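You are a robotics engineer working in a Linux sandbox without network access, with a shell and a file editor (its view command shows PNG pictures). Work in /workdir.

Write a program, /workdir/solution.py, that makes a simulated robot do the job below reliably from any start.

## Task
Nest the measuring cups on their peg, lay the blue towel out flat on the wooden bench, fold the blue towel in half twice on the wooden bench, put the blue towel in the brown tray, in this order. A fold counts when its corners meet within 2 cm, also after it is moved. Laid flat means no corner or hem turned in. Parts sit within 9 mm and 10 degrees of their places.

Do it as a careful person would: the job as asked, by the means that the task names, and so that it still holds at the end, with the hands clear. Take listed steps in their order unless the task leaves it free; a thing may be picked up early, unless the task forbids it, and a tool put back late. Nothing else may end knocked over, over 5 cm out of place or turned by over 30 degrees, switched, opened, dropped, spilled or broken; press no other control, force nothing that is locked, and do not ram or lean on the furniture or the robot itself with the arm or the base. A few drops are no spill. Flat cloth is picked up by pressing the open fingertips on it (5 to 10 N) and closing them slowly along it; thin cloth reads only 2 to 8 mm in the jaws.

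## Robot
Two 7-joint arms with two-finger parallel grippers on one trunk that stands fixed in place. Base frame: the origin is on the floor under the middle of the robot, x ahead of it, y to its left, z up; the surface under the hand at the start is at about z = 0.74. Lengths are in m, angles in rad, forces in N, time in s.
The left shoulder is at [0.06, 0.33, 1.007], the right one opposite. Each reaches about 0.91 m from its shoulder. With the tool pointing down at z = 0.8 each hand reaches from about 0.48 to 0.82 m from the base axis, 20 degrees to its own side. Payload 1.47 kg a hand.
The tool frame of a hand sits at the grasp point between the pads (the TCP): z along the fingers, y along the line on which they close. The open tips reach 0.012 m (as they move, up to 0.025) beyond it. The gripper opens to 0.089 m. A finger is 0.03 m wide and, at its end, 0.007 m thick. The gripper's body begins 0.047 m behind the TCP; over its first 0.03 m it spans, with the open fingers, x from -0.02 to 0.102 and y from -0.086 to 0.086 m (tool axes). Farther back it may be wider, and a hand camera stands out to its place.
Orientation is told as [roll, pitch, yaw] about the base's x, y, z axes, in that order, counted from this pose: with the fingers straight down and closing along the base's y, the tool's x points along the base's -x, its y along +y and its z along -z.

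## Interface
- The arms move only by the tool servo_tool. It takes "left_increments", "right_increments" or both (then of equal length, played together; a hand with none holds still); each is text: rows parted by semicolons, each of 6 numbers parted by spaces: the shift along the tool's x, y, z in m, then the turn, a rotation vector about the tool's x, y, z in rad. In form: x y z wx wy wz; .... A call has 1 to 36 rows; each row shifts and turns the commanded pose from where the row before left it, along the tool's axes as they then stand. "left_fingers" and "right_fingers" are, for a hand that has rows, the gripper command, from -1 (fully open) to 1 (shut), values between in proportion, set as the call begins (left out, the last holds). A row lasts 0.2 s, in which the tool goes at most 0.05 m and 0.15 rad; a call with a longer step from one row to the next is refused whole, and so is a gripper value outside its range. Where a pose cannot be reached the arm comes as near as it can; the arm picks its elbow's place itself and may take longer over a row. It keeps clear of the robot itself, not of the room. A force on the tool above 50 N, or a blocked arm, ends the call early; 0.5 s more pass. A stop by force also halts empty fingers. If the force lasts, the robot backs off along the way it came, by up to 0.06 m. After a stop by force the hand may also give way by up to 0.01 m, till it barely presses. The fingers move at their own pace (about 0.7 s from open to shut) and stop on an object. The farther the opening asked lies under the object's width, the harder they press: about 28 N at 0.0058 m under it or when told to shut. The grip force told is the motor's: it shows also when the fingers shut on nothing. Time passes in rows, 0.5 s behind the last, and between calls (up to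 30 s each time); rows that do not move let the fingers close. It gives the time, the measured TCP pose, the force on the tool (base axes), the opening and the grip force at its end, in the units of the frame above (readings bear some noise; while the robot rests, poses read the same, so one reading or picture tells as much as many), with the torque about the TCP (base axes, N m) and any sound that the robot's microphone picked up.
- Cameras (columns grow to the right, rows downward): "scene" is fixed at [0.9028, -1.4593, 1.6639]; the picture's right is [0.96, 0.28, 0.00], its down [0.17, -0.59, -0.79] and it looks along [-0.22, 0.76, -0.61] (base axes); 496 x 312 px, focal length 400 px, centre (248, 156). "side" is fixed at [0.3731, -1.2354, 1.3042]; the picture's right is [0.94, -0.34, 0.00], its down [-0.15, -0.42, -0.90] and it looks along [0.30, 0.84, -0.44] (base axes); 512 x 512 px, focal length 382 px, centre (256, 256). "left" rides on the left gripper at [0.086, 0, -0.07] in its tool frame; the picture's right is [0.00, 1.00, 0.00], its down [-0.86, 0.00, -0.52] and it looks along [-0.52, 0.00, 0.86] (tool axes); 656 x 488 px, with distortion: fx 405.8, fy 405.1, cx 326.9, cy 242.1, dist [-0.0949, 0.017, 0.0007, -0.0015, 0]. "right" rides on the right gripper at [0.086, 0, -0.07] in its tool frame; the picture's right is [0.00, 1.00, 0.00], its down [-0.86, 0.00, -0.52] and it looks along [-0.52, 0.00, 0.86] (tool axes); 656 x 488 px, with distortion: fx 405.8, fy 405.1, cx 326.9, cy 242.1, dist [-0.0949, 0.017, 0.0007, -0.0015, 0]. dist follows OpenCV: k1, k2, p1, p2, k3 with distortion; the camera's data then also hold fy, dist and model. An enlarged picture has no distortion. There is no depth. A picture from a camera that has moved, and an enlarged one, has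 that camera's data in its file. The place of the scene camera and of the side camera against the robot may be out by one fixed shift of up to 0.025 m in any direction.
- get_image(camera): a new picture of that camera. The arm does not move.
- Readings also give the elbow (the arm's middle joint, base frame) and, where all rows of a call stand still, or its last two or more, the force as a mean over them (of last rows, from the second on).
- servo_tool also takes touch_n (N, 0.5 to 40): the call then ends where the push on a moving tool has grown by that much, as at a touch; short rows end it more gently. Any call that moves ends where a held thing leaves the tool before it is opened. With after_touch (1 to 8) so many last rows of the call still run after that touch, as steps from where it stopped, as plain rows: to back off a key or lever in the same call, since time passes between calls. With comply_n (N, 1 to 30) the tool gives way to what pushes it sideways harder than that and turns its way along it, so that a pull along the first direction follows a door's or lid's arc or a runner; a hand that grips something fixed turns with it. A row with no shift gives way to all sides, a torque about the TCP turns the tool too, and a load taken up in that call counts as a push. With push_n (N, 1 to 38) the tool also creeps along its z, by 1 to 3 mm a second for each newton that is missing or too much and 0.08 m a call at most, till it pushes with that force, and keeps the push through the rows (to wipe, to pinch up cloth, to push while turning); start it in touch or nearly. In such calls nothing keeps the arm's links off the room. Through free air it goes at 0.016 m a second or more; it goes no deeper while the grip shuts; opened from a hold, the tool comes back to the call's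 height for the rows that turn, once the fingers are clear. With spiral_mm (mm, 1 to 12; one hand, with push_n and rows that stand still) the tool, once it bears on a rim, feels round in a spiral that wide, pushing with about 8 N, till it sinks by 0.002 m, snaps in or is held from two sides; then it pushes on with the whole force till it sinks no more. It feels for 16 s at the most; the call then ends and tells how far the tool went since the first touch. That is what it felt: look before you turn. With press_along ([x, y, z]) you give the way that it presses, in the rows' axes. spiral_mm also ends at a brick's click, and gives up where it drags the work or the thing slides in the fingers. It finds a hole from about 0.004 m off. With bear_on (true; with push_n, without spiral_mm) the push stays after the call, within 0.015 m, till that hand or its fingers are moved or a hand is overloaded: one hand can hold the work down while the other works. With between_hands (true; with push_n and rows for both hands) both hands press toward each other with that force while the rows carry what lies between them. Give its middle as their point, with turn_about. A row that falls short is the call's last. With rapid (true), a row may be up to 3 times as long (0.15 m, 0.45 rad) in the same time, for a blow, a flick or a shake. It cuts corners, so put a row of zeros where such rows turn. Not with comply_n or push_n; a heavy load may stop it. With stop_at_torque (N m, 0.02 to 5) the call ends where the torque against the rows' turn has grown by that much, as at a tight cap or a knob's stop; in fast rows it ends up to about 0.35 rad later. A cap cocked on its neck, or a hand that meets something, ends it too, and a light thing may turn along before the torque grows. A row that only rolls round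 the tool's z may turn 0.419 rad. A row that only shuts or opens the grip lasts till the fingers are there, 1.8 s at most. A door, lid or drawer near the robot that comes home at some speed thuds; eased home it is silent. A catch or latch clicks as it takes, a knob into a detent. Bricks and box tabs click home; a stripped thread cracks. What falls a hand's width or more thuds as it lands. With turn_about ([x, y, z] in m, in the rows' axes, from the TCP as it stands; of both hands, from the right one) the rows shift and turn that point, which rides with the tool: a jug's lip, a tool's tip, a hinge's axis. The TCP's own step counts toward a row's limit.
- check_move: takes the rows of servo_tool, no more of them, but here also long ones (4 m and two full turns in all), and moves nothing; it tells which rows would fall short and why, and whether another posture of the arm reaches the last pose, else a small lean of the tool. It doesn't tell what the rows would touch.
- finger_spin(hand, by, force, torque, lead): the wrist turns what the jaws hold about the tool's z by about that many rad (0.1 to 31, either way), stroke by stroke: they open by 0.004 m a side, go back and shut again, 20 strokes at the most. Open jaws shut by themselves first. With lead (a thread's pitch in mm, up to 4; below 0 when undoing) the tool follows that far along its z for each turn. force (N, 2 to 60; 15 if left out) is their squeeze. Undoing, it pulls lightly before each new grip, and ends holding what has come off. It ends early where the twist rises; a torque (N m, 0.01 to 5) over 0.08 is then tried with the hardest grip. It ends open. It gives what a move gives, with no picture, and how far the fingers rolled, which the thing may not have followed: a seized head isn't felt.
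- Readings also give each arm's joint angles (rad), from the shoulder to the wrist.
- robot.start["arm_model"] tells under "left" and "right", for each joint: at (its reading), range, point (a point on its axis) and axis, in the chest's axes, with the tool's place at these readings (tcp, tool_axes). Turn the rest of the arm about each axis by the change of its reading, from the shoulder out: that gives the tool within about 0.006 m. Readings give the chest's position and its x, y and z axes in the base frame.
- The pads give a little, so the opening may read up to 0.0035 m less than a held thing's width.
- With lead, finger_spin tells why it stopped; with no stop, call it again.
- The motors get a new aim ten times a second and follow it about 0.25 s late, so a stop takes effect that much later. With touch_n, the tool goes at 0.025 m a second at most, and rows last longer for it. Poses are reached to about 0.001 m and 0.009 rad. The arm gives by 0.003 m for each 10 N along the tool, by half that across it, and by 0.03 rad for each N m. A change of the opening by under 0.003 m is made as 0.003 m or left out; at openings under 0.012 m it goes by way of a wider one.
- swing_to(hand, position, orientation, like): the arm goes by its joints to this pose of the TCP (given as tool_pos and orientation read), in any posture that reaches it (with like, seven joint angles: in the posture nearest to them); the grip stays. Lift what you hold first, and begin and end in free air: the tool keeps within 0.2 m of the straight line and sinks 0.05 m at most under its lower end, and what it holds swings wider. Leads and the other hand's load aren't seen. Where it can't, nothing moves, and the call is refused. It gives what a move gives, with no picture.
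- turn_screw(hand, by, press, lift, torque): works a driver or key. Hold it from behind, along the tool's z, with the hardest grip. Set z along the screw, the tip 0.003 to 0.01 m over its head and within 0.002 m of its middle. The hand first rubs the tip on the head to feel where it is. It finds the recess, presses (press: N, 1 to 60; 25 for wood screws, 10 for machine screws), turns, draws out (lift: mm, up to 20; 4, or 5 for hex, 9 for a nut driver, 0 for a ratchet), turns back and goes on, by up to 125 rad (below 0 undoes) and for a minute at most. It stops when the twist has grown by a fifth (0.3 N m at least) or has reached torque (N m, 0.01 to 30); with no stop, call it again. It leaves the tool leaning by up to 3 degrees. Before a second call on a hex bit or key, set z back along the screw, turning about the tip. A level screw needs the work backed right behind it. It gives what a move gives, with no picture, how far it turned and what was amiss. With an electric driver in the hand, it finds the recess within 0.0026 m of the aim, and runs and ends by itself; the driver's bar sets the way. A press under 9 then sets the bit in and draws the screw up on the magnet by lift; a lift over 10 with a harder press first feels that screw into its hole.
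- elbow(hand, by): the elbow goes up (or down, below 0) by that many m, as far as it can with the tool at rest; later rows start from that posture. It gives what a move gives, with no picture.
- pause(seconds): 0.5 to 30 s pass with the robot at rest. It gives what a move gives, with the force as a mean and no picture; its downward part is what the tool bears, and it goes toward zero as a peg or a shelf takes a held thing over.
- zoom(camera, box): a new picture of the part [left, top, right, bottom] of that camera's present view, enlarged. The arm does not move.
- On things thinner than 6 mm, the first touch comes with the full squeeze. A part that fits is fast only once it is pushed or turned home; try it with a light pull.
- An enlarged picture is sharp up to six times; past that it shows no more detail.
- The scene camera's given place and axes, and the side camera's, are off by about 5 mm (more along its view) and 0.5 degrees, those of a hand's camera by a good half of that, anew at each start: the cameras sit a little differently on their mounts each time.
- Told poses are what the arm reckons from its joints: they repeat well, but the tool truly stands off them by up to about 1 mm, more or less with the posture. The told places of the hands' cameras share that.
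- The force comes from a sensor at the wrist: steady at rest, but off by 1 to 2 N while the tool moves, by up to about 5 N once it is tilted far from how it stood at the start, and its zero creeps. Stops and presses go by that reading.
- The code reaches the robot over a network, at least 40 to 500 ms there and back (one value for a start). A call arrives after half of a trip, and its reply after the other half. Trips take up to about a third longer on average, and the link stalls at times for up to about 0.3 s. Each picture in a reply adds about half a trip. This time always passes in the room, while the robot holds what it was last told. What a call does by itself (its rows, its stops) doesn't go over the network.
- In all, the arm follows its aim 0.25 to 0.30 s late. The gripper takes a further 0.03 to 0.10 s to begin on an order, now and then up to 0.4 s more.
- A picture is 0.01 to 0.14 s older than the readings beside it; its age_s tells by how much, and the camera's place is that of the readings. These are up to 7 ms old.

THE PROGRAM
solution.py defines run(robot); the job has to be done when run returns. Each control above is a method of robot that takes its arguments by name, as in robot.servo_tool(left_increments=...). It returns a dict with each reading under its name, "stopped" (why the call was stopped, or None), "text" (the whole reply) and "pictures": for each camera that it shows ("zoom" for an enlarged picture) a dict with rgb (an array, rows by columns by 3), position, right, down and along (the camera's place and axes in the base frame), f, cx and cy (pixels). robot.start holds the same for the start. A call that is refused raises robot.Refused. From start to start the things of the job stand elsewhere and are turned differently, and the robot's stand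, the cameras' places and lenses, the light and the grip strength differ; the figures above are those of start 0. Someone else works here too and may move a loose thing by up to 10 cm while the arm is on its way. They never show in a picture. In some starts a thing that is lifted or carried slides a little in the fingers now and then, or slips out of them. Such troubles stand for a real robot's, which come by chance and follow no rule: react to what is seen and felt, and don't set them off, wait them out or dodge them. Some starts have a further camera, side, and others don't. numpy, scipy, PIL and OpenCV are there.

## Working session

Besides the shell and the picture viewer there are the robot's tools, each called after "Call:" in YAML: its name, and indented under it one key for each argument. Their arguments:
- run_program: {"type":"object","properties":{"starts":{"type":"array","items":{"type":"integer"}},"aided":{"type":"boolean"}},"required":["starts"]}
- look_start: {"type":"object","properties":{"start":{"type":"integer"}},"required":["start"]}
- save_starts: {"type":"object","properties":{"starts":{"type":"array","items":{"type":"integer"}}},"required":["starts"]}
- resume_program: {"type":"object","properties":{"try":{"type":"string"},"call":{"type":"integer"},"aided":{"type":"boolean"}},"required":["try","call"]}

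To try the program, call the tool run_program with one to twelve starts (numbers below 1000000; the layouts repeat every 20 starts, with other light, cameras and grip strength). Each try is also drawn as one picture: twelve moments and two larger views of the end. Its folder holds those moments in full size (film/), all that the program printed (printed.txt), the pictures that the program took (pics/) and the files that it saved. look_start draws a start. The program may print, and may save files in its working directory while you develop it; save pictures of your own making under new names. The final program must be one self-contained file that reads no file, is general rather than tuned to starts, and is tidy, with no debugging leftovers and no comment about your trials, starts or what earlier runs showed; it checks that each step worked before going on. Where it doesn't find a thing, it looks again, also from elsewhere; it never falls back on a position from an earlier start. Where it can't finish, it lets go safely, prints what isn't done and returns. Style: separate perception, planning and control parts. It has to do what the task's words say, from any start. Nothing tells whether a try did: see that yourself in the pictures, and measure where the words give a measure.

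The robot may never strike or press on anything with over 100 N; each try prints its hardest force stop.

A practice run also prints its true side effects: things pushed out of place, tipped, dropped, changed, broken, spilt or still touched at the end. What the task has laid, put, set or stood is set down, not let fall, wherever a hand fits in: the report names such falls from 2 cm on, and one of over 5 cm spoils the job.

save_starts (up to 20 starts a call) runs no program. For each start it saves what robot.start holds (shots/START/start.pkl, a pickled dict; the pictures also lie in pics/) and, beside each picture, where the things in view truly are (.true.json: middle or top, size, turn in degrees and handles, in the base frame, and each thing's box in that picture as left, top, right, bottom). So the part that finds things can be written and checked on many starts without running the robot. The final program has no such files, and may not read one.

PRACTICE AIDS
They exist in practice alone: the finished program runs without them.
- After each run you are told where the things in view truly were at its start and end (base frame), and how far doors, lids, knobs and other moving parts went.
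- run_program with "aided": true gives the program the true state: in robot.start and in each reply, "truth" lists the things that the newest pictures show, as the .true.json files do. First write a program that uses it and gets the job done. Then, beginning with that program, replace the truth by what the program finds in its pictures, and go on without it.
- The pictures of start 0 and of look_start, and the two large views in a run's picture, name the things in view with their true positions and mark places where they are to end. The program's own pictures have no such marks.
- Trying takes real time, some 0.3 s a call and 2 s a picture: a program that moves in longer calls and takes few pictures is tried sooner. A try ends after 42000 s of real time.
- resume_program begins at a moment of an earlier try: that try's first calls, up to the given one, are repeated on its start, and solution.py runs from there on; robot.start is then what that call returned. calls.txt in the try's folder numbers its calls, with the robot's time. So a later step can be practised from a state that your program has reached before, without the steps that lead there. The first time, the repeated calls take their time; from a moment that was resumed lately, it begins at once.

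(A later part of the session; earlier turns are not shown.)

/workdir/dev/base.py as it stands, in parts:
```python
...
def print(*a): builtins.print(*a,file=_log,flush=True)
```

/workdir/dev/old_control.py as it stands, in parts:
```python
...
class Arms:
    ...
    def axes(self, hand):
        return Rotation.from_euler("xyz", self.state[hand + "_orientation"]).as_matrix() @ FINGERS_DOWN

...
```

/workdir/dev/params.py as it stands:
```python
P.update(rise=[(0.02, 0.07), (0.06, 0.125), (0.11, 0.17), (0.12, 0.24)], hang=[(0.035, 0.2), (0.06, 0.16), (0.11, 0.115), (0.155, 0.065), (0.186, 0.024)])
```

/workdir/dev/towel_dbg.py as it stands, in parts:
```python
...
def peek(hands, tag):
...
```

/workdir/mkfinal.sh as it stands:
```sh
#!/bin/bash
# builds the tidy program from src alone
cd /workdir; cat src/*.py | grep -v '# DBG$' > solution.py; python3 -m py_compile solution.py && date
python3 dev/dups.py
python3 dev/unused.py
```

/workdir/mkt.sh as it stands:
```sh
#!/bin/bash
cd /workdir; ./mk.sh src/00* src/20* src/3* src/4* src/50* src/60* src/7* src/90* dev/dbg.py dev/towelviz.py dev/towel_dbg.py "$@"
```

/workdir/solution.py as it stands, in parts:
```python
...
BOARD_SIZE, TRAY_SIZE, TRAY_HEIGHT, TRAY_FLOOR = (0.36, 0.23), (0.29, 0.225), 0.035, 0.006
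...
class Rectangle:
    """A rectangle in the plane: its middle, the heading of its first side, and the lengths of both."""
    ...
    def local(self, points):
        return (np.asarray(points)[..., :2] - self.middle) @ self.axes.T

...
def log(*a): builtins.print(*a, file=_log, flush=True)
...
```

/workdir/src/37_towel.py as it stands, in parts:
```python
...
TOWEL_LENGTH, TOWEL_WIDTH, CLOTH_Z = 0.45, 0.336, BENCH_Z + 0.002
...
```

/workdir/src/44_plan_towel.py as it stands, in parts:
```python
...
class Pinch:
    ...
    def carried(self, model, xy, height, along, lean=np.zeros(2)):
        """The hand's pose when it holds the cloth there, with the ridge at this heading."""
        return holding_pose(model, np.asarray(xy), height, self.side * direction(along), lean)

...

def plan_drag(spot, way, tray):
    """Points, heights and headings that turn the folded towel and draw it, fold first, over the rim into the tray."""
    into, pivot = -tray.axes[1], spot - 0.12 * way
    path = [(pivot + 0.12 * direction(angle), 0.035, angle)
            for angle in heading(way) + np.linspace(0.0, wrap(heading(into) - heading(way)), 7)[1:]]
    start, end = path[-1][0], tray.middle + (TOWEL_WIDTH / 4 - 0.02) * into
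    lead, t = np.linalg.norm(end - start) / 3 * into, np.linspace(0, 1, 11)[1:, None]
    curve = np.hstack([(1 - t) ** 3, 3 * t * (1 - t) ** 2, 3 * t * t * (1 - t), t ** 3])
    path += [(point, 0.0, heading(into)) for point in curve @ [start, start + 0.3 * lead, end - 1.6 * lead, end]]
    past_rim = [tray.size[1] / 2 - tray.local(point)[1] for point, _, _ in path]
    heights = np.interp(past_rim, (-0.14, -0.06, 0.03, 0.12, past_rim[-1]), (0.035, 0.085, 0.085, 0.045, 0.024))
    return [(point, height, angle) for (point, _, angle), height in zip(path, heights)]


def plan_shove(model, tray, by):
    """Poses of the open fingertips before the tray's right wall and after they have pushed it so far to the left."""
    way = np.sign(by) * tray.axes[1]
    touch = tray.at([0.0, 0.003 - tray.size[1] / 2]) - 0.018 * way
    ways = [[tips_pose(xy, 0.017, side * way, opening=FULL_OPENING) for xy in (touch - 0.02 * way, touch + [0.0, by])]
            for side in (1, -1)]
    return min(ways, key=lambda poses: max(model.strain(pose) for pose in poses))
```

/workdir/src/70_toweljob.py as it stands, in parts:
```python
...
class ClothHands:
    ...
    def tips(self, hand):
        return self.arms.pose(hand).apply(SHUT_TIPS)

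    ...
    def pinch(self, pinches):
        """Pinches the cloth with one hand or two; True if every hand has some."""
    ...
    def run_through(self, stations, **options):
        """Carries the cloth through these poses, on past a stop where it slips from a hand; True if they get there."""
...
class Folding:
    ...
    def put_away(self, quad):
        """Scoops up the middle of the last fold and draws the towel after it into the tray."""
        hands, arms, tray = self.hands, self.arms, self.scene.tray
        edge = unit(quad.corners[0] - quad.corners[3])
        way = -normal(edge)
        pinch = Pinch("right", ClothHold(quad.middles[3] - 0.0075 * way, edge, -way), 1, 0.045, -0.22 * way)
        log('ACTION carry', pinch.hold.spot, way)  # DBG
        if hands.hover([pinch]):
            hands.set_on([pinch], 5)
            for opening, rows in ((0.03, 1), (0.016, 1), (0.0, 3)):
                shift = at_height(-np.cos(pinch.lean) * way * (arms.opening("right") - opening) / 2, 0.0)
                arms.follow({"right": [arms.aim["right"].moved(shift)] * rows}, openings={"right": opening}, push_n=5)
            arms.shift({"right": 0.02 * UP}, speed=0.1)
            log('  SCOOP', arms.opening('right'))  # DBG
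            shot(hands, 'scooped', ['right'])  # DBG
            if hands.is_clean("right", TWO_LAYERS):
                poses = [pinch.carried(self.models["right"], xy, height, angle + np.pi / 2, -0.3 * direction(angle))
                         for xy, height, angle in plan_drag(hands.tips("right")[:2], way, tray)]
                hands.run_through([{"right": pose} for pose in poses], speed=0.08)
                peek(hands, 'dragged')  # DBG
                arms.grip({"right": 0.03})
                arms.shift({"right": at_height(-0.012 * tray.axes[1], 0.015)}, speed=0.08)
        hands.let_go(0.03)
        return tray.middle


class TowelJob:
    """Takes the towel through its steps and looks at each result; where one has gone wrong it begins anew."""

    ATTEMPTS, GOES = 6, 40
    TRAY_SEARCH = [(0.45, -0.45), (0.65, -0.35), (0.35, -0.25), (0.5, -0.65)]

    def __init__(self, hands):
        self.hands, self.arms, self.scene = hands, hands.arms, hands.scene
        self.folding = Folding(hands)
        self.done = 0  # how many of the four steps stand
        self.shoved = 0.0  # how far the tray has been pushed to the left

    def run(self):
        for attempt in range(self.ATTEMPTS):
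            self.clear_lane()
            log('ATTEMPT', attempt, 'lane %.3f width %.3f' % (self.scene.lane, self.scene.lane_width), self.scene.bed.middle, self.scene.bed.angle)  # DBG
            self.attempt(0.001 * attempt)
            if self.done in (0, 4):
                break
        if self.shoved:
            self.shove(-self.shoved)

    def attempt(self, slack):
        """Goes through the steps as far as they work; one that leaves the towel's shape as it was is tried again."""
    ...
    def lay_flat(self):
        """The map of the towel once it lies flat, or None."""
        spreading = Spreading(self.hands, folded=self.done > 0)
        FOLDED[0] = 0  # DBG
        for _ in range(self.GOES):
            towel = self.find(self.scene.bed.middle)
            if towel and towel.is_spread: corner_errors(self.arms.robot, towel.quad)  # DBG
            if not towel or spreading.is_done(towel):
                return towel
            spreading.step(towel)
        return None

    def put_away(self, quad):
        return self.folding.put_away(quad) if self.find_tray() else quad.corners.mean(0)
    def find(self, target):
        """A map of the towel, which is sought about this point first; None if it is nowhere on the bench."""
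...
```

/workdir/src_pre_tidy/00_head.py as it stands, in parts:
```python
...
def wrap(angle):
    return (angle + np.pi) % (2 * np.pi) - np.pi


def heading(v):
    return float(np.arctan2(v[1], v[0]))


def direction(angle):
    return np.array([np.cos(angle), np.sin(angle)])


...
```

```bash
cd /workdir; grep -n "class Rectangle" -A42 src/35_bench.py | head -70; python3 - <<'E'
import re
p='src/44_plan_towel.py'; s=open(p).read()
a=s.index('def plan_drag('); b=s.index('def plan_shove(')
s=s[:a]+'''def plan_drag(spot, way, tray):
    """Two lists of points, heights and headings that draw the folded towel, fold first, into the tray.

    The first turns it, takes the fold over the rim and sets it low, so that no span hangs from the rim.
    The second draws the loose edges in; it is run briskly, so that they fall flat behind.
    """
    def step(point):
        height = np.interp(past_rim(point), (-0.14, -0.06, 0.0, 0.04, 0.07), (0.035, 0.075, 0.07, 0.04, 0.021))
        return point, height, heading(into)

    def past_rim(point):
        return tray.size[1] / 2 + (point - tray.middle) @ into

    into, pivot, depth = -tray.axes[1], spot - 0.12 * way, tray.size[1] / 2 + TOWEL_WIDTH / 4 - 0.012
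    swing = [(pivot + 0.12 * direction(angle), 0.035, angle)
             for angle in heading(way) + np.linspace(0.0, wrap(heading(into) - heading(way)), 7)[1:]]
    start, end = swing[-1][0], tray.middle + (depth - tray.size[1] / 2) * into
    lead, t = np.linalg.norm(end - start) / 3 * into, np.linspace(0, 1, 21)[1:, None]
    weights = np.hstack([(1 - t) ** 3, 3 * t * (1 - t) ** 2, 3 * t * t * (1 - t), t ** 3])
    curve = weights @ [start, start + 0.3 * lead, end - 1.6 * lead, end]
    last = np.transpose([np.interp(np.linspace(0.065, depth, 4), past_rim(curve), values) for values in curve.T])
    return (swing + [step(point) for point in np.r_[curve[past_rim(curve) < 0.055], last[:1]]],
            [step(point) for point in last[1:]])


'''+s[b:]
open(p,'w').write(s)
p='src/70_toweljob.py'; s=open(p).read()
old=s[s.index('                poses = [pinch.carried(self.models["right"], xy, height, angle + np.pi / 2'):s.index("                peek(hands, 'dragged')")]
new='''                for path, speed in zip(plan_drag(hands.tips("right")[:2], way, tray), (0.08, 0.22)):
                    hands.run_through([{"right": pinch.carried(self.models["right"], xy, height, angle + np.pi / 2,
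                                                               -0.3 * direction(angle))} for xy, height, angle in path],
                                      speed=speed)
'''
s=s.replace(old,new)
open(p,'w').write(s)
E
cat dev/fake.py | head -80
```

```text
35:class Rectangle:
36-    """A rectangle in the plane: its middle, the heading of its first side, and the lengths of both."""
37-
38-    def __init__(self, middle, angle, size):
39-        self.middle, self.angle, self.size = np.array(middle[:2], float), float(angle), np.array(size, float)
40-        self.axes = np.array([direction(angle), normal(direction(angle))])
41-
42-    def local(self, points):
43-        return (np.asarray(points)[..., :2] - self.middle) @ self.axes.T
44-
45-    def at(self, local):
46-        return self.middle + np.asarray(local) @ self.axes
47-
48-    def corners(self):
49-        return self.at(np.array([[1, 1], [-1, 1], [-1, -1], [1, -1]]) * self.size / 2)
50-
51-    def border(self):
52-        return np.linspace(self.corners(), np.roll(self.corners(), 1, 0), 12, endpoint=False).reshape(-1, 2)
53-
54-    def gap(self, points):
55-        """How far each point lies outside; below zero inside."""
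56-        beyond = np.abs(self.local(points)) - self.size / 2
57-        return np.linalg.norm(np.maximum(beyond, 0), axis=-1) + np.minimum(beyond.max(-1), 0)
58-
59-
60-def best_rectangle(grid, worth, size, angles):
61-    """The rectangle of this size that holds the most worth, and its mean worth."""
62-    best, side = (None, -np.inf), int(np.hypot(*worth.shape))
63-    window = tuple(int(length / grid.step / 2) * 2 + 1 for length in size)
64-    for angle in angles:
65-        frame = Rectangle(grid.xy.mean((0, 1)), angle, size)
66-        to_cells = np.c_[frame.axes.T[::-1], grid.cells(frame.at(np.full(2, -side / 2 * grid.step)))]
67-        turned = cv2.warpAffine(worth.astype(np.float32), to_cells, (side, side),
68-                                flags=cv2.INTER_LINEAR | cv2.WARP_INVERSE_MAP)
69-        _, mean, _, cell = cv2.minMaxLoc(cv2.blur(turned, window))
70-        if mean > best[1]:
71-            best = Rectangle(frame.at((np.array(cell) - side / 2) * grid.step), angle, size), mean
72-    return best
73-
74-
75-def find_rectangle(views, colours, z, size):
76-    """A flat thing of known colours and size on the bench, or None."""
77-    grid = Grid(0.005)
"""A kinematic stand-in for the robot with painted pictures, to catch plain coding errors before a try."""
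import pickle, sys, os, inspect
os.makedirs('/workdir/tmp/fake_start1', exist_ok=True); os.chdir('/workdir/tmp/fake_start1'); open('log.txt','w').close()
exec(open('/workdir/solution.py').read())
WOOD, BLU, WHI, BRO, GRE = (190, 150, 95), (50, 85, 150), (185, 180, 165), (120, 85, 65), (110, 120, 120)
class Fake:
    class Refused(Exception): pass
    def __init__(s):
        s.start = pickle.load(open('/workdir/shots/1/start.pkl','rb')); s.st = dict(s.start); s.st.pop('pictures')
        s.M = {h: Kinematics(s.start, h) for h in HANDS}
        s.cam = {h: s.pose(h).inverse() * told_pose(s.start['pictures'][h]) for h in HANDS}
        s.stage = 0; s.tray = Rectangle((0.45, -0.42), 0.05, TRAY_SIZE); s.board = Rectangle((0.5, 0.36), 0.0, BOARD_SIZE)
    def pose(s,h): return Pose(s.st[h+'_tool_pos'], Rotation.from_euler('xyz', s.st[h+'_orientation']).as_matrix() @ FINGERS_DOWN)
    def put(s,h,p):
        s.st[h+'_tool_pos']=list(p.place); s.st[h+'_orientation']=list(Rotation.from_matrix(p.axes@FINGERS_DOWN).as_euler('xyz'))
        j=s.M[h].posture(p)
        if j is None: print('OUT OF REACH',h,p.place,p.axes[:,2])
        else: s.st[h+'_joint angles']=list(j)
    def servo_tool(s, **kw):
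        names=[f.function for f in inspect.stack()]
        for n,k in (('spread',1),('smooth',2),('first',3),('second',4),('put_away',5)):
            if n in names and 'seek' not in names: s.stage=k
        for h in HANDS:
            if h+'_increments' in kw:
                p=s.pose(h); rows=[np.array(r.split(),float) for r in kw[h+'_increments'].split(';')]
                for r in rows:
                    assert np.linalg.norm(r[:3])<=0.05 and np.linalg.norm(r[3:])<=0.15; p=p*Pose(r[:3],turn(r[3:]))
                s.put(h,p)
                if h+'_fingers' in kw: s.st[h+'_opening']=max(0.0035,(1-kw[h+'_fingers'])/2*FULL_OPENING)
        s.st['time']+=0.5+0.2*len(rows); return dict(s.st,stopped=None,text='')
    def pause(s,seconds): return dict(s.st,stopped=None,text='')
    def swing_to(s,hand,position,orientation,like): s.put(hand,Pose(position,Rotation.from_euler('xyz',orientation).as_matrix()@FINGERS_DOWN)); return s.pause(0)
    def get_image(s,camera):
        p=dict(s.start['pictures'][camera])
        if camera in HANDS:
            q=s.pose(camera)*s.cam[camera]; p.update(position=q.place,right=q.axes[:,0],down=q.axes[:,1],along=q.axes[:,2])
        c=Camera(p,told_pose(p)); px=np.dstack(np.meshgrid(*map(np.arange,c.size))); xy=c.on_plane(px,0.742)[...,:2]
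        im=np.zeros(xy.shape[:2]+(3,),np.uint8)+30; im[xy[...,0]>0.216]=WOOD
        im[s.tray.gap(c.on_plane(px,0.775))<0]=BRO; im[s.board.gap(xy)<0]=GRE
        t=[Rectangle((0.5,-0.03),0.2,(0.42,0.33)),Rectangle((0.36,-0.03),0,(0.45,0.336)),Rectangle((0.48,-0.03),0,(0.45,0.336)),Rectangle((0.39,-0.03),0,(0.23,0.338)),Rectangle((0.44,-0.03),np.pi/2*FAKE_TOP,(0.229,0.173)),Rectangle(s.tray.middle,0.05+np.pi*(FAKE_TOP<0),(0.232,0.177))][s.stage]
        u=t.local(xy)[...,0]+t.size[0]/2; on=(t.gap(xy)<0)&(xy[...,0]>0.216)
        im[on]=WHI; im[on&((u+0.002)%0.065<0.021)]=BLU
        p['rgb']=cv2.GaussianBlur(im,(0,0),0.8); return {'pictures':{camera:p}}
CupJob.run=lambda self: self.nested.update({n:Pose() for n in INNER_CUPS}) or True
SKIP_CUPS=lambda job: False
FAKE_TOP=int(sys.argv[1]) if sys.argv[1:] else 1
run(Fake())
```

```bash
cd /workdir; python3 - <<'E'
p='src/70_toweljob.py'; s=open(p).read()
s=s.replace("    ATTEMPTS, GOES = 6, 40\n","    ATTEMPTS = 8\n")
s=s.replace("""        self.shoved = 0.0  # how far the tray has been pushed to the left
""","""        self.shoved = 0.0  # how far the tray has been pushed to the left
        self.goes = 80  # how many goes at laying the towel flat are left
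""")
s=s.replace("self.attempt(0.001 * attempt)","self.attempt(0.001 * min(attempt, 3))")
s=s.replace("""        for _ in range(self.GOES):
            towel = self.find(self.scene.bed.middle)
""","""        while self.goes:
            towel = self.find(self.scene.bed.middle)
""")
s=s.replace("""            spreading.step(towel)
        return None
""","""            spreading.step(towel)
            self.goes -= 1
        return None
""")
open(p,'w').write(s)
E
cat > dev/force.py <<'E'
FORCE = {k: 4 for k in range(112, 124)}
CAP = [1600]
E
./mkfinal.sh; timeout 500 python3 dev/fake.py 1 2>&1 | tail -5; ./mkt.sh dev/force.py; timeout 500 python3 dev/fake.py -1 2>&1 | tail -5; grep -E "^(ATTEMPT|RESULT|ACTION|END|BROKE)" tmp/fake_start1/log.txt | head -20; awk 'length>120' src/* | grep -v DBG
```

```text
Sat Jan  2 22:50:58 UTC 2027
2596 lines; over 130 wide: 0 over 120: 0
The job is done.
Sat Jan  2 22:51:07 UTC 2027
The job is done.
ATTEMPT 0 lane -0.028 width 0.545 [0.481 0.012] 0.0
ACTION hem -0.96 best -0.99 ['', ''] faces [-1, -1] lean [np.float64(0.0), np.float64(0.0)] took 0.3
ACTION smooth far [array([121.,   0.]), array([121.,   0.])]
ACTION smooth near [array([-5., -1.]), array([-5.,  1.])]
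ACTION fold1
RESULT 1 -> 2 t=127 blue short [3, 3] tray 0.00
ACTION fold2
RESULT 2 -> 3 t=174 blue short [2] tray 0.00
ACTION carry [ 0.519 -0.03 ] [1. 0.]
RESULT 3 -> 4 t=207 blue short [2] tray 1.00
END () t=210
```

```bash
cd /workdir; python3 - <<'E'
import os
os.makedirs('/workdir/tmp/fake_start1', exist_ok=True); os.chdir('/workdir/tmp/fake_start1')
exec(open('/workdir/solution.py').read())
for tray in (Rectangle((0.45,-0.42),0.05,TRAY_SIZE),Rectangle((0.6,-0.33),-0.2,TRAY_SIZE)):
    a,b=plan_drag(np.array([0.52,-0.03]),np.array([1.,0]),tray)
    for part in (a,b):
        for p,h,an in part: print(np.round(p,3),'past %.3f'%(tray.size[1]/2-tray.local(p)[1]),'h %.3f'%h,'%.2f'%an)
        print()
E
grep -n "FORCE\|^CAP" solution.py
```

```text
[ 0.516 -0.06 ] past -0.244 h 0.035 -0.25
[ 0.505 -0.088] past -0.216 h 0.035 -0.51
[ 0.487 -0.113] past -0.193 h 0.035 -0.76
[ 0.463 -0.132] past -0.175 h 0.035 -1.01
[ 0.436 -0.145] past -0.163 h 0.035 -1.27
[ 0.406 -0.15 ] past -0.160 h 0.035 -1.52
[ 0.407 -0.156] past -0.154 h 0.035 -1.52
[ 0.408 -0.163] past -0.146 h 0.035 -1.52
[ 0.409 -0.171] past -0.138 h 0.036 -1.52
[ 0.411 -0.181] past -0.128 h 0.041 -1.52
[ 0.413 -0.192] past -0.117 h 0.046 -1.52
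[ 0.415 -0.204] past -0.105 h 0.053 -1.52
[ 0.418 -0.218] past -0.091 h 0.059 -1.52
[ 0.421 -0.232] past -0.077 h 0.067 -1.52
[ 0.424 -0.248] past -0.061 h 0.075 -1.52
[ 0.427 -0.265] past -0.044 h 0.074 -1.52
[ 0.43  -0.283] past -0.025 h 0.072 -1.52
[ 0.433 -0.302] past -0.006 h 0.071 -1.52
[ 0.437 -0.322] past 0.014 h 0.059 -1.52
[ 0.44  -0.343] past 0.035 h 0.043 -1.52
[ 0.443 -0.373] past 0.065 h 0.024 -1.52

[ 0.448 -0.412] past 0.105 h 0.021 -1.52
[ 0.451 -0.452] past 0.145 h 0.021 -1.52
[ 0.454 -0.492] past 0.184 h 0.021 -1.52

[ 0.515 -0.065] past -0.130 h 0.035 -0.30
[ 0.5   -0.097] past -0.096 h 0.035 -0.59
[ 0.476 -0.123] past -0.066 h 0.035 -0.89
[ 0.446 -0.141] past -0.042 h 0.035 -1.18
[ 0.411 -0.149] past -0.027 h 0.035 -1.48
[ 0.376 -0.148] past -0.022 h 0.035 -1.77
[ 0.377 -0.153] past -0.017 h 0.071 -1.77
[ 0.381 -0.158] past -0.013 h 0.071 -1.77
[ 0.389 -0.164] past -0.009 h 0.071 -1.77
[ 0.399 -0.17 ] past -0.005 h 0.070 -1.77
[ 0.411 -0.177] past -0.000 h 0.070 -1.77
[ 0.425 -0.184] past 0.004 h 0.067 -1.77
[ 0.441 -0.192] past 0.009 h 0.063 -1.77
[ 0.457 -0.201] past 0.015 h 0.059 -1.77
[ 0.474 -0.211] past 0.021 h 0.054 -1.77
[ 0.492 -0.222] past 0.028 h 0.049 -1.77
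[ 0.509 -0.234] past 0.036 h 0.043 -1.77
[ 0.525 -0.247] past 0.046 h 0.036 -1.77
[ 0.55  -0.271] past 0.065 h 0.024 -1.77

[ 0.579 -0.318] past 0.105 h 0.021 -1.77
[ 0.588 -0.36 ] past 0.145 h 0.021 -1.77
[ 0.586 -0.401] past 0.184 h 0.021 -1.77

2817:FORCE = {}
2819:    if slack == 0 and FORCE.get(start_no()) == stage:
2820:        log('ACTION FORCED redo'); return 0
2855:CAP = [1500]
2856:FORCE = {k: 4 for k in range(112, 124)}
2857:CAP = [1600]
```

```bash
cd /workdir; python3 - <<'E'
import os,glob,re
import numpy as np
cases={}
for d in sorted(glob.glob('/workdir/runs/04[1-6]_start*')):
    try: L=[l for l in open(d+'/log.txt')]
    except: continue
    for l in L:
        if l.startswith('TRAY'):
            v=re.findall(r'-?\d+\.?\d*',l); tray=np.array(v[:2],float),float(v[2])
        if l.startswith('ACTION carry'):
            v=np.array(re.findall(r'-?\d+\.?\d*',l),float); cases[int(d.split('start')[1])%20]=(tray,v[:2],v[2:4])
os.chdir('/workdir/tmp/fake_start1')
exec(open('/workdir/solution.py').read())
for k,(t,spot,way) in sorted(cases.items()):
    tray=Rectangle(t[0],t[1],TRAY_SIZE); a,b=plan_drag(spot,way,tray)
    f=lambda p:'(%.0f,%.0f)'%(1000*tray.local(p)[0],1000*(tray.size[1]/2-tray.local(p)[1]))
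    P=np.array([[tray.local(p)[0],tray.size[1]/2-tray.local(p)[1]] for p,_,_ in a[5:]+b])
    print(k,t,'start',f(a[5][0]),'lateral at past 0/.03/.065/.105/.145',np.round(1000*np.interp([0,.03,.065,.105,.145],P[:,1],P[:,0])))
E
```

```text
0 (array([ 0.474, -0.552]), 0.179) start (61,-183) lateral at past 0/.03/.065/.105/.145 [18. 12.  7.  3.  1.]
1 (array([ 0.458, -0.418]), -0.231) start (-87,-131) lateral at past 0/.03/.065/.105/.145 [-33. -23. -14.  -6.  -2.]
2 (array([ 0.425, -0.416]), -0.071) start (-44,-113) lateral at past 0/.03/.065/.105/.145 [-19. -14.  -8.  -4.  -1.]
3 (array([ 0.445, -0.515]), -0.311) start (-93,-94) lateral at past 0/.03/.065/.105/.145 [-45. -32. -19.  -8.  -2.]
4 (array([ 0.399, -0.444]), 0.169) start (69,-125) lateral at past 0/.03/.065/.105/.145 [28. 19. 12.  5.  1.]
5 (array([ 0.396, -0.432]), -0.031) start (4,-151) lateral at past 0/.03/.065/.105/.145 [1. 1. 1. 0. 0.]
6 (array([ 0.427, -0.436]), 0.039) start (-12,-164) lateral at past 0/.03/.065/.105/.145 [-4. -3. -2. -1. -0.]
7 (array([ 0.433, -0.472]), -0.021) start (-39,-171) lateral at past 0/.03/.065/.105/.145 [-12.  -8.  -5.  -2.  -1.]
8 (array([ 0.46 , -0.447]), -0.081) start (-36,-160) lateral at past 0/.03/.065/.105/.145 [-12.  -8.  -5.  -2.  -1.]
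9 (array([ 0.405, -0.406]), 0.199) start (65,-85) lateral at past 0/.03/.065/.105/.145 [34. 24. 14.  6.  2.]
10 (array([ 0.424, -0.451]), 0.189) start (51,-126) lateral at past 0/.03/.065/.105/.145 [20. 14.  9.  4.  1.]
11 (array([ 0.485, -0.411]), 0.359) start (104,-129) lateral at past 0/.03/.065/.105/.145 [40. 28. 16.  7.  2.]
12 (array([ 0.421, -0.492]), 0.129) start (44,-218) lateral at past 0/.03/.065/.105/.145 [11.  7.  4.  2.  1.]
13 (array([ 0.397, -0.452]), 0.079) start (42,-151) lateral at past 0/.03/.065/.105/.145 [14. 10.  6.  3.  1.]
14 (array([ 0.427, -0.349]), 0.449) start (165,-146) lateral at past 0/.03/.065/.105/.145 [54. 37. 22. 10.  3.]
15 (array([ 0.404, -0.386]), 0.199) start (74,-126) lateral at past 0/.03/.065/.105/.145 [29. 21. 12.  6.  1.]
16 (array([ 0.412, -0.437]), -0.201) start (-82,-109) lateral at past 0/.03/.065/.105/.145 [-36. -26. -15.  -7.  -2.]
17 (array([ 0.428, -0.434]), -0.291) start (-132,-129) lateral at past 0/.03/.065/.105/.145 [-50. -34. -20.  -9.  -2.]
18 (array([ 0.434, -0.415]), 0.219) start (50,-131) lateral at past 0/.03/.065/.105/.145 [20. 14.  8.  4.  1.]
19 (array([ 0.468, -0.44 ]), -0.311) start (-126,-118) lateral at past 0/.03/.065/.105/.145 [-51. -35. -21.  -9.  -2.]
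```

Call:
run_program:
  starts: [112,113,114,115,116,117,118,119,120,121,122,123]
  aided: true

```text
start 112: the program ran to its end; ended at 1515 s after 764 calls; force stops 0; side effects: none; picture: runs/053_start112/film.png
truly, at the start (base frame, m): teal measuring cup middle [0.353, 0.239, 0.784], turned -90.0 degrees; yellow measuring cup middle [0.31, 0.406, 0.772], turned -144.0 degrees; pink measuring cup middle [0.5, 0.258, 0.772], turned 180.0 degrees; orange measuring cup middle [0.695, 0.173, 0.76], turned 103.0 degrees; white measuring cup middle [0.497, 0.416, 0.772], turned -168.0 degrees; blue towel middle [0.445, -0.128, 0.759], its own corners [[0.539, -0.214, 0.741], [0.456, -0.071, 0.741], [0.518, -0.058, 0.756], [0.326, -0.213, 0.741]], 30% lying open; wooden bench top [0.615, -0.11, 0.74], turned -90.0 degrees; linen tray top [0.419, -0.492, 0.746], turned -83.0 degrees; cup board middle [0.45, 0.297, 0.746], turned -90.0 degrees; brown tray middle [0.419, -0.492, 0.757], turned -83.0 degrees
truly, at the end (base frame, m): teal measuring cup middle [0.353, 0.239, 0.784], turned -90.0 degrees; yellow measuring cup middle [0.35, 0.239, 0.777], turned -90.0 degrees; pink measuring cup middle [0.346, 0.239, 0.782], turned -90.0 degrees; orange measuring cup middle [0.343, 0.239, 0.787], turned -90.0 degrees; white measuring cup middle [0.34, 0.239, 0.792], turned -90.0 degrees; blue towel middle [0.423, -0.508, 0.75], its own corners [[0.512, -0.41, 0.748], [0.515, -0.413, 0.747], [0.52, -0.414, 0.755], [0.511, -0.408, 0.748]], 26% lying open; wooden bench top [0.615, -0.11, 0.74], turned -90.0 degrees; linen tray top [0.42, -0.502, 0.746], turned -83.0 degrees; brown tray middle [0.42, -0.502, 0.757], turned -83.0 degrees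; cup board middle [0.45, 0.297, 0.746], turned -90.0 degrees
The job is done.

start 113: the program ran to its end; ended at 1638 s after 798 calls; force stops 0; side effects: none; picture: runs/053_start113/film.png
truly, at the start (base frame, m): teal measuring cup middle [0.373, 0.189, 0.784], turned -83.0 degrees; yellow measuring cup middle [0.335, 0.376, 0.772], turned -141.0 degrees; pink measuring cup middle [0.505, 0.226, 0.772], turned -173.0 degrees; orange measuring cup middle [0.685, 0.184, 0.76], turned 51.0 degrees; white measuring cup middle [0.617, 0.324, 0.772], turned 81.0 degrees; blue towel middle [0.371, -0.082, 0.761], its own corners [[0.462, -0.164, 0.741], [0.386, -0.009, 0.741], [0.412, -0.04, 0.768], [0.274, -0.188, 0.741]], 25% lying open; wooden bench top [0.615, -0.11, 0.74], turned -90.0 degrees; linen tray top [0.397, -0.45, 0.746], turned -85.0 degrees; cup board middle [0.451, 0.259, 0.746], turned -83.0 degrees
truly, at the end (base frame, m): teal measuring cup middle [0.373, 0.189, 0.784], turned -83.0 degrees; yellow measuring cup middle [0.368, 0.189, 0.777], turned -83.0 degrees; pink measuring cup middle [0.365, 0.189, 0.782], turned -84.0 degrees; orange measuring cup middle [0.362, 0.189, 0.787], turned -83.0 degrees; white measuring cup middle [0.359, 0.188, 0.792], turned -83.0 degrees; blue towel middle [0.564, -0.106, 0.76], its own corners [[0.669, -0.141, 0.744], [0.602, -0.118, 0.741], [0.427, -0.14, 0.741], [0.409, -0.132, 0.746]], 26% lying open; wooden bench top [0.615, -0.11, 0.74], turned -90.0 degrees; linen tray top [0.397, -0.465, 0.746], turned -84.0 degrees; brown tray middle [0.397, -0.465, 0.757], turned -84.0 degrees; cup board middle [0.451, 0.259, 0.746], turned -83.0 degrees
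Broke off: RuntimeError('time cap')
Not done: put the towel in the tray.

start 114: the program ran to its end; ended at 1642 s after 815 calls; force stops 0; side effects: none; picture: runs/053_start114/film.png
truly, at the start (base frame, m): teal measuring cup middle [0.343, 0.305, 0.784], turned -72.0 degrees; yellow measuring cup middle [0.362, 0.467, 0.772], turned -85.0 degrees; pink measuring cup middle [0.521, 0.374, 0.772], turned -175.0 degrees; orange measuring cup middle [0.712, 0.319, 0.757], turned 94.0 degrees; white measuring cup middle [0.614, 0.516, 0.772], turned 83.0 degrees; blue towel middle [0.398, -0.031, 0.759], its own corners [[0.521, -0.051, 0.741], [0.394, 0.033, 0.758], [0.424, 0.053, 0.765], [0.324, -0.177, 0.741]], 32% lying open; wooden bench top [0.615, 0.04, 0.74], turned -90.0 degrees; linen tray top [0.425, -0.35, 0.746], turned -65.0 degrees; cup board middle [0.468, 0.408, 0.746], turned -85.0 degrees
truly, at the end (base frame, m): teal measuring cup middle [0.343, 0.304, 0.784], turned -72.0 degrees; yellow measuring cup middle [0.339, 0.302, 0.777], turned -72.0 degrees; pink measuring cup middle [0.336, 0.301, 0.782], turned -73.0 degrees; orange measuring cup middle [0.333, 0.301, 0.787], turned -71.0 degrees; white measuring cup middle [0.331, 0.299, 0.792], turned -71.0 degrees; blue towel middle [0.47, -0.1, 0.75], its own corners [[0.487, 0.012, 0.745], [0.676, -0.247, 0.741], [0.625, 0.028, 0.76], [0.298, -0.026, 0.762]], 48% lying open; wooden bench top [0.615, 0.04, 0.74], turned -90.0 degrees; linen tray top [0.431, -0.363, 0.746], turned -65.0 degrees; brown tray middle [0.431, -0.363, 0.757], turned -65.0 degrees; cup board middle [0.468, 0.408, 0.746], turned -85.0 degrees
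Broke off: RuntimeError('time cap')
Not done: fold it in half again, put the towel in the tray.

start 115: the program ran to its end; ended at 1609 s after 856 calls; force stops 0; side effects: none; picture: runs/053_start115/film.png
truly, at the start (base frame, m): teal measuring cup middle [0.371, 0.283, 0.784], turned -77.0 degrees; yellow measuring cup middle [0.34, 0.459, 0.772], turned -125.0 degrees; pink measuring cup middle [0.528, 0.322, 0.772], turned -134.0 degrees; orange measuring cup middle [0.703, 0.327, 0.757], turned 111.0 degrees; white measuring cup middle [0.527, 0.509, 0.772], turned 163.0 degrees; blue towel middle [0.467, 0.046, 0.76], its own corners [[0.565, -0.033, 0.742], [0.468, 0.096, 0.741], [0.508, 0.103, 0.761], [0.375, -0.062, 0.742]], 28% lying open; wooden bench top [0.615, -0.01, 0.74], turned -90.0 degrees; linen tray top [0.401, -0.383, 0.746], turned -79.0 degrees; cup board middle [0.451, 0.362, 0.746], turned -77.0 degrees
truly, at the end (base frame, m): teal measuring cup middle [0.371, 0.283, 0.784], turned -77.0 degrees; yellow measuring cup middle [0.366, 0.283, 0.777], turned -77.0 degrees; pink measuring cup middle [0.363, 0.282, 0.782], turned -77.0 degrees; orange measuring cup middle [0.36, 0.28, 0.787], turned -77.0 degrees; white measuring cup middle [0.358, 0.279, 0.792], turned -77.0 degrees; blue towel middle [0.409, -0.406, 0.75], its own corners [[0.511, -0.364, 0.755], [0.51, -0.356, 0.762], [0.496, -0.297, 0.753], [0.493, -0.306, 0.749]], 26% lying open; wooden bench top [0.615, -0.01, 0.74], turned -90.0 degrees; linen tray top [0.404, -0.397, 0.746], turned -79.0 degrees; brown tray middle [0.404, -0.397, 0.757], turned -79.0 degrees; cup board middle [0.451, 0.362, 0.746], turned -77.0 degrees
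Broke off: RuntimeError('time cap')
Not done: put the towel in the tray.

start 116: the program ran to its end; ended at 1612 s after 830 calls; force stops 0; side effects: none; picture: runs/053_start116/film.png
truly, at the start (base frame, m): teal measuring cup middle [0.388, 0.201, 0.784], turned -85.0 degrees; yellow measuring cup middle [0.345, 0.385, 0.769], turned 96.0 degrees; pink measuring cup middle [0.532, 0.234, 0.772], turned -175.0 degrees; orange measuring cup middle [0.681, 0.248, 0.76], turned -126.0 degrees; white measuring cup middle [0.528, 0.399, 0.772], turned 124.0 degrees; blue towel middle [0.455, -0.13, 0.76], its own corners [[0.576, -0.191, 0.741], [0.46, -0.075, 0.747], [0.5, -0.073, 0.761], [0.346, -0.253, 0.741]], 31% lying open; wooden bench top [0.615, -0.11, 0.74], turned -90.0 degrees; linen tray top [0.414, -0.437, 0.746], turned -101.0 degrees; cup board middle [0.478, 0.268, 0.746], turned -85.0 degrees; brown tray middle [0.414, -0.437, 0.757], turned -101.0 degrees
truly, at the end (base frame, m): teal measuring cup middle [0.387, 0.201, 0.784], turned -85.0 degrees; yellow measuring cup middle [0.383, 0.199, 0.777], turned -85.0 degrees; pink measuring cup middle [0.379, 0.199, 0.782], turned -85.0 degrees; orange measuring cup middle [0.376, 0.198, 0.787], turned -85.0 degrees; white measuring cup middle [0.373, 0.199, 0.792], turned -85.0 degrees; blue towel middle [0.469, -0.048, 0.741], its own corners [[0.253, -0.227, 0.741], [0.705, -0.2, 0.741], [0.686, 0.133, 0.744], [0.23, 0.101, 0.745]], 100% lying open; wooden bench top [0.615, -0.11, 0.74], turned -90.0 degrees; linen tray top [0.411, -0.45, 0.746], turned -101.0 degrees; brown tray middle [0.411, -0.45, 0.757], turned -101.0 degrees; cup board middle [0.478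, 0.268, 0.746], turned -85.0 degrees
Broke off: RuntimeError('time cap')
Not done: put the towel in the tray.

start 117: the program ran to its end; ended at 1668 s after 764 calls; force stops 0; side effects: none; picture: runs/053_start117/film.png
truly, at the start (base frame, m): teal measuring cup middle [0.36, 0.23, 0.784], turned -88.0 degrees; yellow measuring cup middle [0.314, 0.419, 0.772], turned 177.0 degrees; pink measuring cup middle [0.506, 0.255, 0.772], turned -178.0 degrees; orange measuring cup middle [0.678, 0.183, 0.759], turned 119.0 degrees; white measuring cup middle [0.534, 0.395, 0.772], turned 119.0 degrees; blue towel middle [0.43, -0.077, 0.76], its own corners [[0.519, -0.158, 0.741], [0.462, -0.01, 0.754], [0.48, -0.032, 0.764], [0.326, -0.169, 0.741]], 28% lying open; wooden bench top [0.615, -0.11, 0.74], turned -90.0 degrees; linen tray top [0.429, -0.434, 0.746], turned -106.0 degrees; cup board middle [0.454, 0.292, 0.746], turned -88.0 degrees; brown tray middle [0.429, -0.434, 0.757], turned -106.0 degrees
truly, at the end (base frame, m): teal measuring cup middle [0.36, 0.23, 0.784], turned -88.0 degrees; yellow measuring cup middle [0.355, 0.23, 0.777], turned -88.0 degrees; pink measuring cup middle [0.352, 0.229, 0.782], turned -88.0 degrees; orange measuring cup middle [0.349, 0.229, 0.787], turned -88.0 degrees; white measuring cup middle [0.346, 0.229, 0.792], turned -88.0 degrees; blue towel middle [0.446, -0.061, 0.748], its own corners [[0.382, -0.177, 0.745], [0.379, -0.169, 0.741], [0.351, -0.147, 0.741], [0.398, -0.176, 0.741]], 26% lying open; wooden bench top [0.615, -0.11, 0.74], turned -90.0 degrees; linen tray top [0.427, -0.441, 0.746], turned -106.0 degrees; brown tray middle [0.427, -0.441, 0.757], turned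 -106.0 degrees; cup board middle [0.454, 0.292, 0.746], turned -88.0 degrees
Broke off: RuntimeError('time cap')
Not done: fold it in half again, put the towel in the tray.

start 118: the program ran to its end; ended at 1642 s after 836 calls; force stops 0; side effects: none; picture: runs/053_start118/film.png
truly, at the start (base frame, m): teal measuring cup middle [0.338, 0.207, 0.784], turned -90.0 degrees; yellow measuring cup middle [0.345, 0.406, 0.765], turned -131.0 degrees; pink measuring cup middle [0.485, 0.227, 0.772], turned -180.0 degrees; orange measuring cup middle [0.701, 0.2, 0.76], turned 76.0 degrees; white measuring cup middle [0.582, 0.383, 0.772], turned 138.0 degrees; blue towel middle [0.382, -0.082, 0.761], its own corners [[0.464, -0.185, 0.751], [0.416, -0.026, 0.741], [0.464, -0.032, 0.767], [0.289, -0.173, 0.741]], 29% lying open; wooden bench top [0.615, -0.11, 0.74], turned -90.0 degrees; linen tray top [0.434, -0.418, 0.746], turned -78.0 degrees; cup board middle [0.435, 0.265, 0.746], turned -90.0 degrees; brown tray middle [0.434, -0.418, 0.757], turned -78.0 degrees
truly, at the end (base frame, m): teal measuring cup middle [0.338, 0.207, 0.784], turned -90.0 degrees; yellow measuring cup middle [0.333, 0.208, 0.777], turned -89.0 degrees; pink measuring cup middle [0.33, 0.209, 0.782], turned -90.0 degrees; orange measuring cup middle [0.327, 0.207, 0.787], turned -90.0 degrees; white measuring cup middle [0.325, 0.207, 0.792], turned -90.0 degrees; blue towel middle [0.356, -0.07, 0.73], its own corners [[0.217, -0.234, 0.647], [0.54, -0.2, 0.741], [0.575, 0.097, 0.741], [0.212, 0.094, 0.647]], 79% lying open; wooden bench top [0.615, -0.11, 0.74], turned -90.0 degrees; linen tray top [0.436, -0.425, 0.746], turned -78.0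 degrees; brown tray middle [0.436, -0.425, 0.757], turned -78.0 degrees; cup board middle [0.435, 0.265, 0.746], turned -90.0 degrees
Broke off: RuntimeError('time cap')
Not done: put the towel in the tray.

start 119: the program ran to its end; ended at 1610 s after 803 calls; force stops 0; side effects: none; picture: runs/053_start119/film.png
truly, at the start (base frame, m): teal measuring cup middle [0.388, 0.235, 0.784], turned -119.0 degrees; yellow measuring cup middle [0.39, 0.444, 0.762], turned 175.0 degrees; pink measuring cup middle [0.543, 0.263, 0.772], turned -176.0 degrees; orange measuring cup middle [0.665, 0.172, 0.772], turned -21.0 degrees; white measuring cup middle [0.566, 0.443, 0.772], turned 170.0 degrees; blue towel middle [0.486, -0.115, 0.762], its own corners [[0.607, -0.145, 0.747], [0.479, -0.038, 0.747], [0.506, -0.052, 0.77], [0.472, -0.264, 0.741]], 26% lying open; wooden bench top [0.665, -0.06, 0.74], turned -90.0 degrees; linen tray top [0.468, -0.441, 0.746], turned -108.0 degrees; cup board middle [0.49, 0.298, 0.746], turned -86.0 degrees
truly, at the end (base frame, m): teal measuring cup middle [0.388, 0.235, 0.784], turned -119.0 degrees; yellow measuring cup middle [0.384, 0.238, 0.777], turned -119.0 degrees; pink measuring cup middle [0.381, 0.239, 0.782], turned -119.0 degrees; orange measuring cup middle [0.378, 0.24, 0.787], turned -119.0 degrees; white measuring cup middle [0.375, 0.241, 0.792], turned -119.0 degrees; blue towel middle [0.504, -0.102, 0.75], its own corners [[0.31, 0.014, 0.741], [0.632, -0.021, 0.752], [0.693, -0.203, 0.757], [0.435, -0.195, 0.754]], 54% lying open; wooden bench top [0.665, -0.06, 0.74], turned -90.0 degrees; linen tray top [0.466, -0.447, 0.746], turned -108.0 degrees; brown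 tray middle [0.466, -0.447, 0.757], turned -108.0 degrees; cup board middle [0.49, 0.298, 0.746], turned -86.0 degrees
Broke off: RuntimeError('time cap')
Not done: fold it in half again, put the towel in the tray.

start 120: the program ran to its end; ended at 1646 s after 764 calls; force stops 0; side effects: none; picture: runs/053_start120/film.png
truly, at the start (base frame, m): teal measuring cup middle [0.438, 0.175, 0.784], turned -91.0 degrees; yellow measuring cup middle [0.403, 0.354, 0.772], turned -114.0 degrees; pink measuring cup middle [0.585, 0.193, 0.772], turned 179.0 degrees; orange measuring cup middle [0.678, 0.066, 0.756], turned 1.0 degrees; white measuring cup middle [0.668, 0.331, 0.772], turned 101.0 degrees; blue towel middle [0.412, -0.174, 0.765], its own corners [[0.491, -0.258, 0.741], [0.449, -0.118, 0.76], [0.411, -0.122, 0.815], [0.359, -0.29, 0.742]], 22% lying open; wooden bench top [0.665, -0.16, 0.74], turned -90.0 degrees; linen tray top [0.472, -0.551, 0.746], turned -80.0 degrees; cup board middle [0.535, 0.232, 0.746], turned -91.0 degrees
truly, at the end (base frame, m): teal measuring cup middle [0.438, 0.175, 0.784], turned -91.0 degrees; yellow measuring cup middle [0.434, 0.175, 0.777], turned -91.0 degrees; pink measuring cup middle [0.43, 0.176, 0.782], turned -91.0 degrees; orange measuring cup middle [0.427, 0.176, 0.787], turned -91.0 degrees; white measuring cup middle [0.425, 0.175, 0.792], turned -90.0 degrees; blue towel middle [0.538, -0.156, 0.756], its own corners [[0.634, -0.19, 0.745], [0.319, -0.126, 0.741], [0.486, -0.01, 0.745], [0.775, -0.148, 0.753]], 35% lying open; wooden bench top [0.665, -0.16, 0.74], turned -90.0 degrees; linen tray top [0.474, -0.564, 0.746], turned -80.0 degrees; brown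 tray middle [0.474, -0.564, 0.757], turned -80.0 degrees; cup board middle [0.535, 0.232, 0.746], turned -91.0 degrees
Broke off: RuntimeError('time cap')
Not done: fold it in half again, put the towel in the tray.

start 121: the program ran to its end; ended at 1619 s after 813 calls; force stops 0; side effects: none; picture: runs/053_start121/film.png
truly, at the start (base frame, m): teal measuring cup middle [0.376, 0.245, 0.784], turned -93.0 degrees; yellow measuring cup middle [0.342, 0.414, 0.774], turned -36.0 degrees; pink measuring cup middle [0.528, 0.246, 0.772], turned -163.0 degrees; orange measuring cup middle [0.742, 0.291, 0.76], turned 142.0 degrees; white measuring cup middle [0.556, 0.413, 0.772], turned -145.0 degrees; blue towel middle [0.448, -0.02, 0.759], its own corners [[0.518, -0.128, 0.741], [0.47, 0.037, 0.741], [0.515, 0.026, 0.761], [0.332, -0.106, 0.742]], 29% lying open; wooden bench top [0.665, -0.06, 0.74], turned -90.0 degrees; linen tray top [0.459, -0.418, 0.746], turned -103.0 degrees; cup board middle [0.476, 0.299, 0.746], turned -93.0 degrees
truly, at the end (base frame, m): teal measuring cup middle [0.376, 0.245, 0.784], turned -93.0 degrees; yellow measuring cup middle [0.372, 0.245, 0.777], turned -92.0 degrees; pink measuring cup middle [0.368, 0.246, 0.782], turned -93.0 degrees; orange measuring cup middle [0.366, 0.245, 0.787], turned -92.0 degrees; white measuring cup middle [0.363, 0.246, 0.792], turned -93.0 degrees; blue towel middle [0.532, -0.037, 0.746], its own corners [[0.376, 0.091, 0.759], [0.375, -0.2, 0.76], [0.624, -0.265, 0.741], [0.62, 0.058, 0.742]], 65% lying open; wooden bench top [0.665, -0.06, 0.74], turned -90.0 degrees; linen tray top [0.457, -0.424, 0.746], turned -103.0 degrees; brown tray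 middle [0.457, -0.424, 0.757], turned -103.0 degrees; cup board middle [0.476, 0.299, 0.746], turned -93.0 degrees
Broke off: RuntimeError('time cap')
Not done: fold it in half again, put the towel in the tray.

start 122: the program ran to its end; ended at 1621 s after 814 calls; force stops 0; side effects: none; picture: runs/053_start122/film.png
truly, at the start (base frame, m): teal measuring cup middle [0.344, 0.186, 0.784], turned -90.0 degrees; yellow measuring cup middle [0.354, 0.348, 0.772], turned 158.0 degrees; pink measuring cup middle [0.491, 0.205, 0.772], turned 180.0 degrees; orange measuring cup middle [0.602, 0.197, 0.772], turned 23.0 degrees; white measuring cup middle [0.57, 0.346, 0.772], turned 124.0 degrees; blue towel middle [0.403, -0.055, 0.761], its own corners [[0.498, -0.135, 0.741], [0.423, 0.003, 0.752], [0.448, -0.01, 0.762], [0.335, -0.171, 0.742]], 27% lying open; wooden bench top [0.615, -0.11, 0.74], turned -90.0 degrees; linen tray top [0.424, -0.418, 0.746], turned -94.0 degrees; cup board middle [0.441, 0.244, 0.746], turned -90.0 degrees; brown tray middle [0.424, -0.418, 0.757], turned -94.0 degrees
truly, at the end (base frame, m): teal measuring cup middle [0.344, 0.186, 0.784], turned -90.0 degrees; yellow measuring cup middle [0.34, 0.187, 0.777], turned -90.0 degrees; pink measuring cup middle [0.336, 0.187, 0.782], turned -89.0 degrees; orange measuring cup middle [0.333, 0.186, 0.787], turned -89.0 degrees; white measuring cup middle [0.33, 0.185, 0.792], turned -90.0 degrees; blue towel middle [0.553, -0.026, 0.75], its own corners [[0.345, 0.033, 0.761], [0.6, -0.235, 0.755], [0.525, -0.119, 0.743], [0.508, 0.07, 0.741]], 42% lying open; wooden bench top [0.615, -0.11, 0.74], turned -90.0 degrees; linen tray top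 [0.423, -0.432, 0.746], turned -94.0 degrees; brown tray middle [0.423, -0.432, 0.757], turned -94.0 degrees; cup board middle [0.441, 0.244, 0.746], turned -90.0 degrees
Broke off: RuntimeError('time cap')
Not done: put the towel in the tray.

start 123: the program ran to its end; ended at 1623 s after 694 calls; force stops 0; side effects: linen tray was pushed out of place; picture: runs/053_start123/film.png
truly, at the start (base frame, m): teal measuring cup middle [0.407, 0.136, 0.784], turned -15.0 degrees; yellow measuring cup middle [0.496, 0.399, 0.768], turned 101.0 degrees; pink measuring cup middle [0.535, 0.227, 0.772], turned -180.0 degrees; orange measuring cup middle [0.712, 0.135, 0.756], turned 69.0 degrees; white measuring cup middle [0.661, 0.321, 0.772], turned 21.0 degrees; blue towel middle [0.475, -0.034, 0.759], its own corners [[0.553, -0.141, 0.741], [0.515, 0.031, 0.741], [0.579, 0.073, 0.76], [0.318, -0.08, 0.741]], 33% lying open; wooden bench top [0.665, -0.11, 0.74], turned -90.0 degrees; linen tray top [0.472, -0.387, 0.746], turned -108.0 degrees; cup board middle [0.485, 0.265, 0.746], turned -90.0 degrees; brown tray middle [0.472, -0.387, 0.757], turned -108.0 degrees
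truly, at the end (base frame, m): teal measuring cup middle [0.407, 0.135, 0.784], turned -15.0 degrees; yellow measuring cup middle [0.406, 0.131, 0.777], turned -15.0 degrees; pink measuring cup middle [0.405, 0.128, 0.782], turned -14.0 degrees; orange measuring cup middle [0.405, 0.125, 0.787], turned -15.0 degrees; white measuring cup middle [0.404, 0.122, 0.792], turned -14.0 degrees; blue towel middle [0.52, -0.142, 0.742], its own corners [[0.306, -0.325, 0.747], [0.755, -0.28, 0.758], [0.734, 0.045, 0.742], [0.285, 0.005, 0.741]], 99% lying open; wooden bench top [0.665, -0.11, 0.74], turned -90.0 degrees; linen tray top [0.447, -0.518, 0.746], turned -109.0 degrees; brown tray middle [0.447, -0.518, 0.757], turned -109.0 degrees; cup board middle [0.485, 0.265, 0.746], turned -90.0 degrees
Broke off: RuntimeError('time cap')
Not done: fold it in half again, put the towel in the tray.
```

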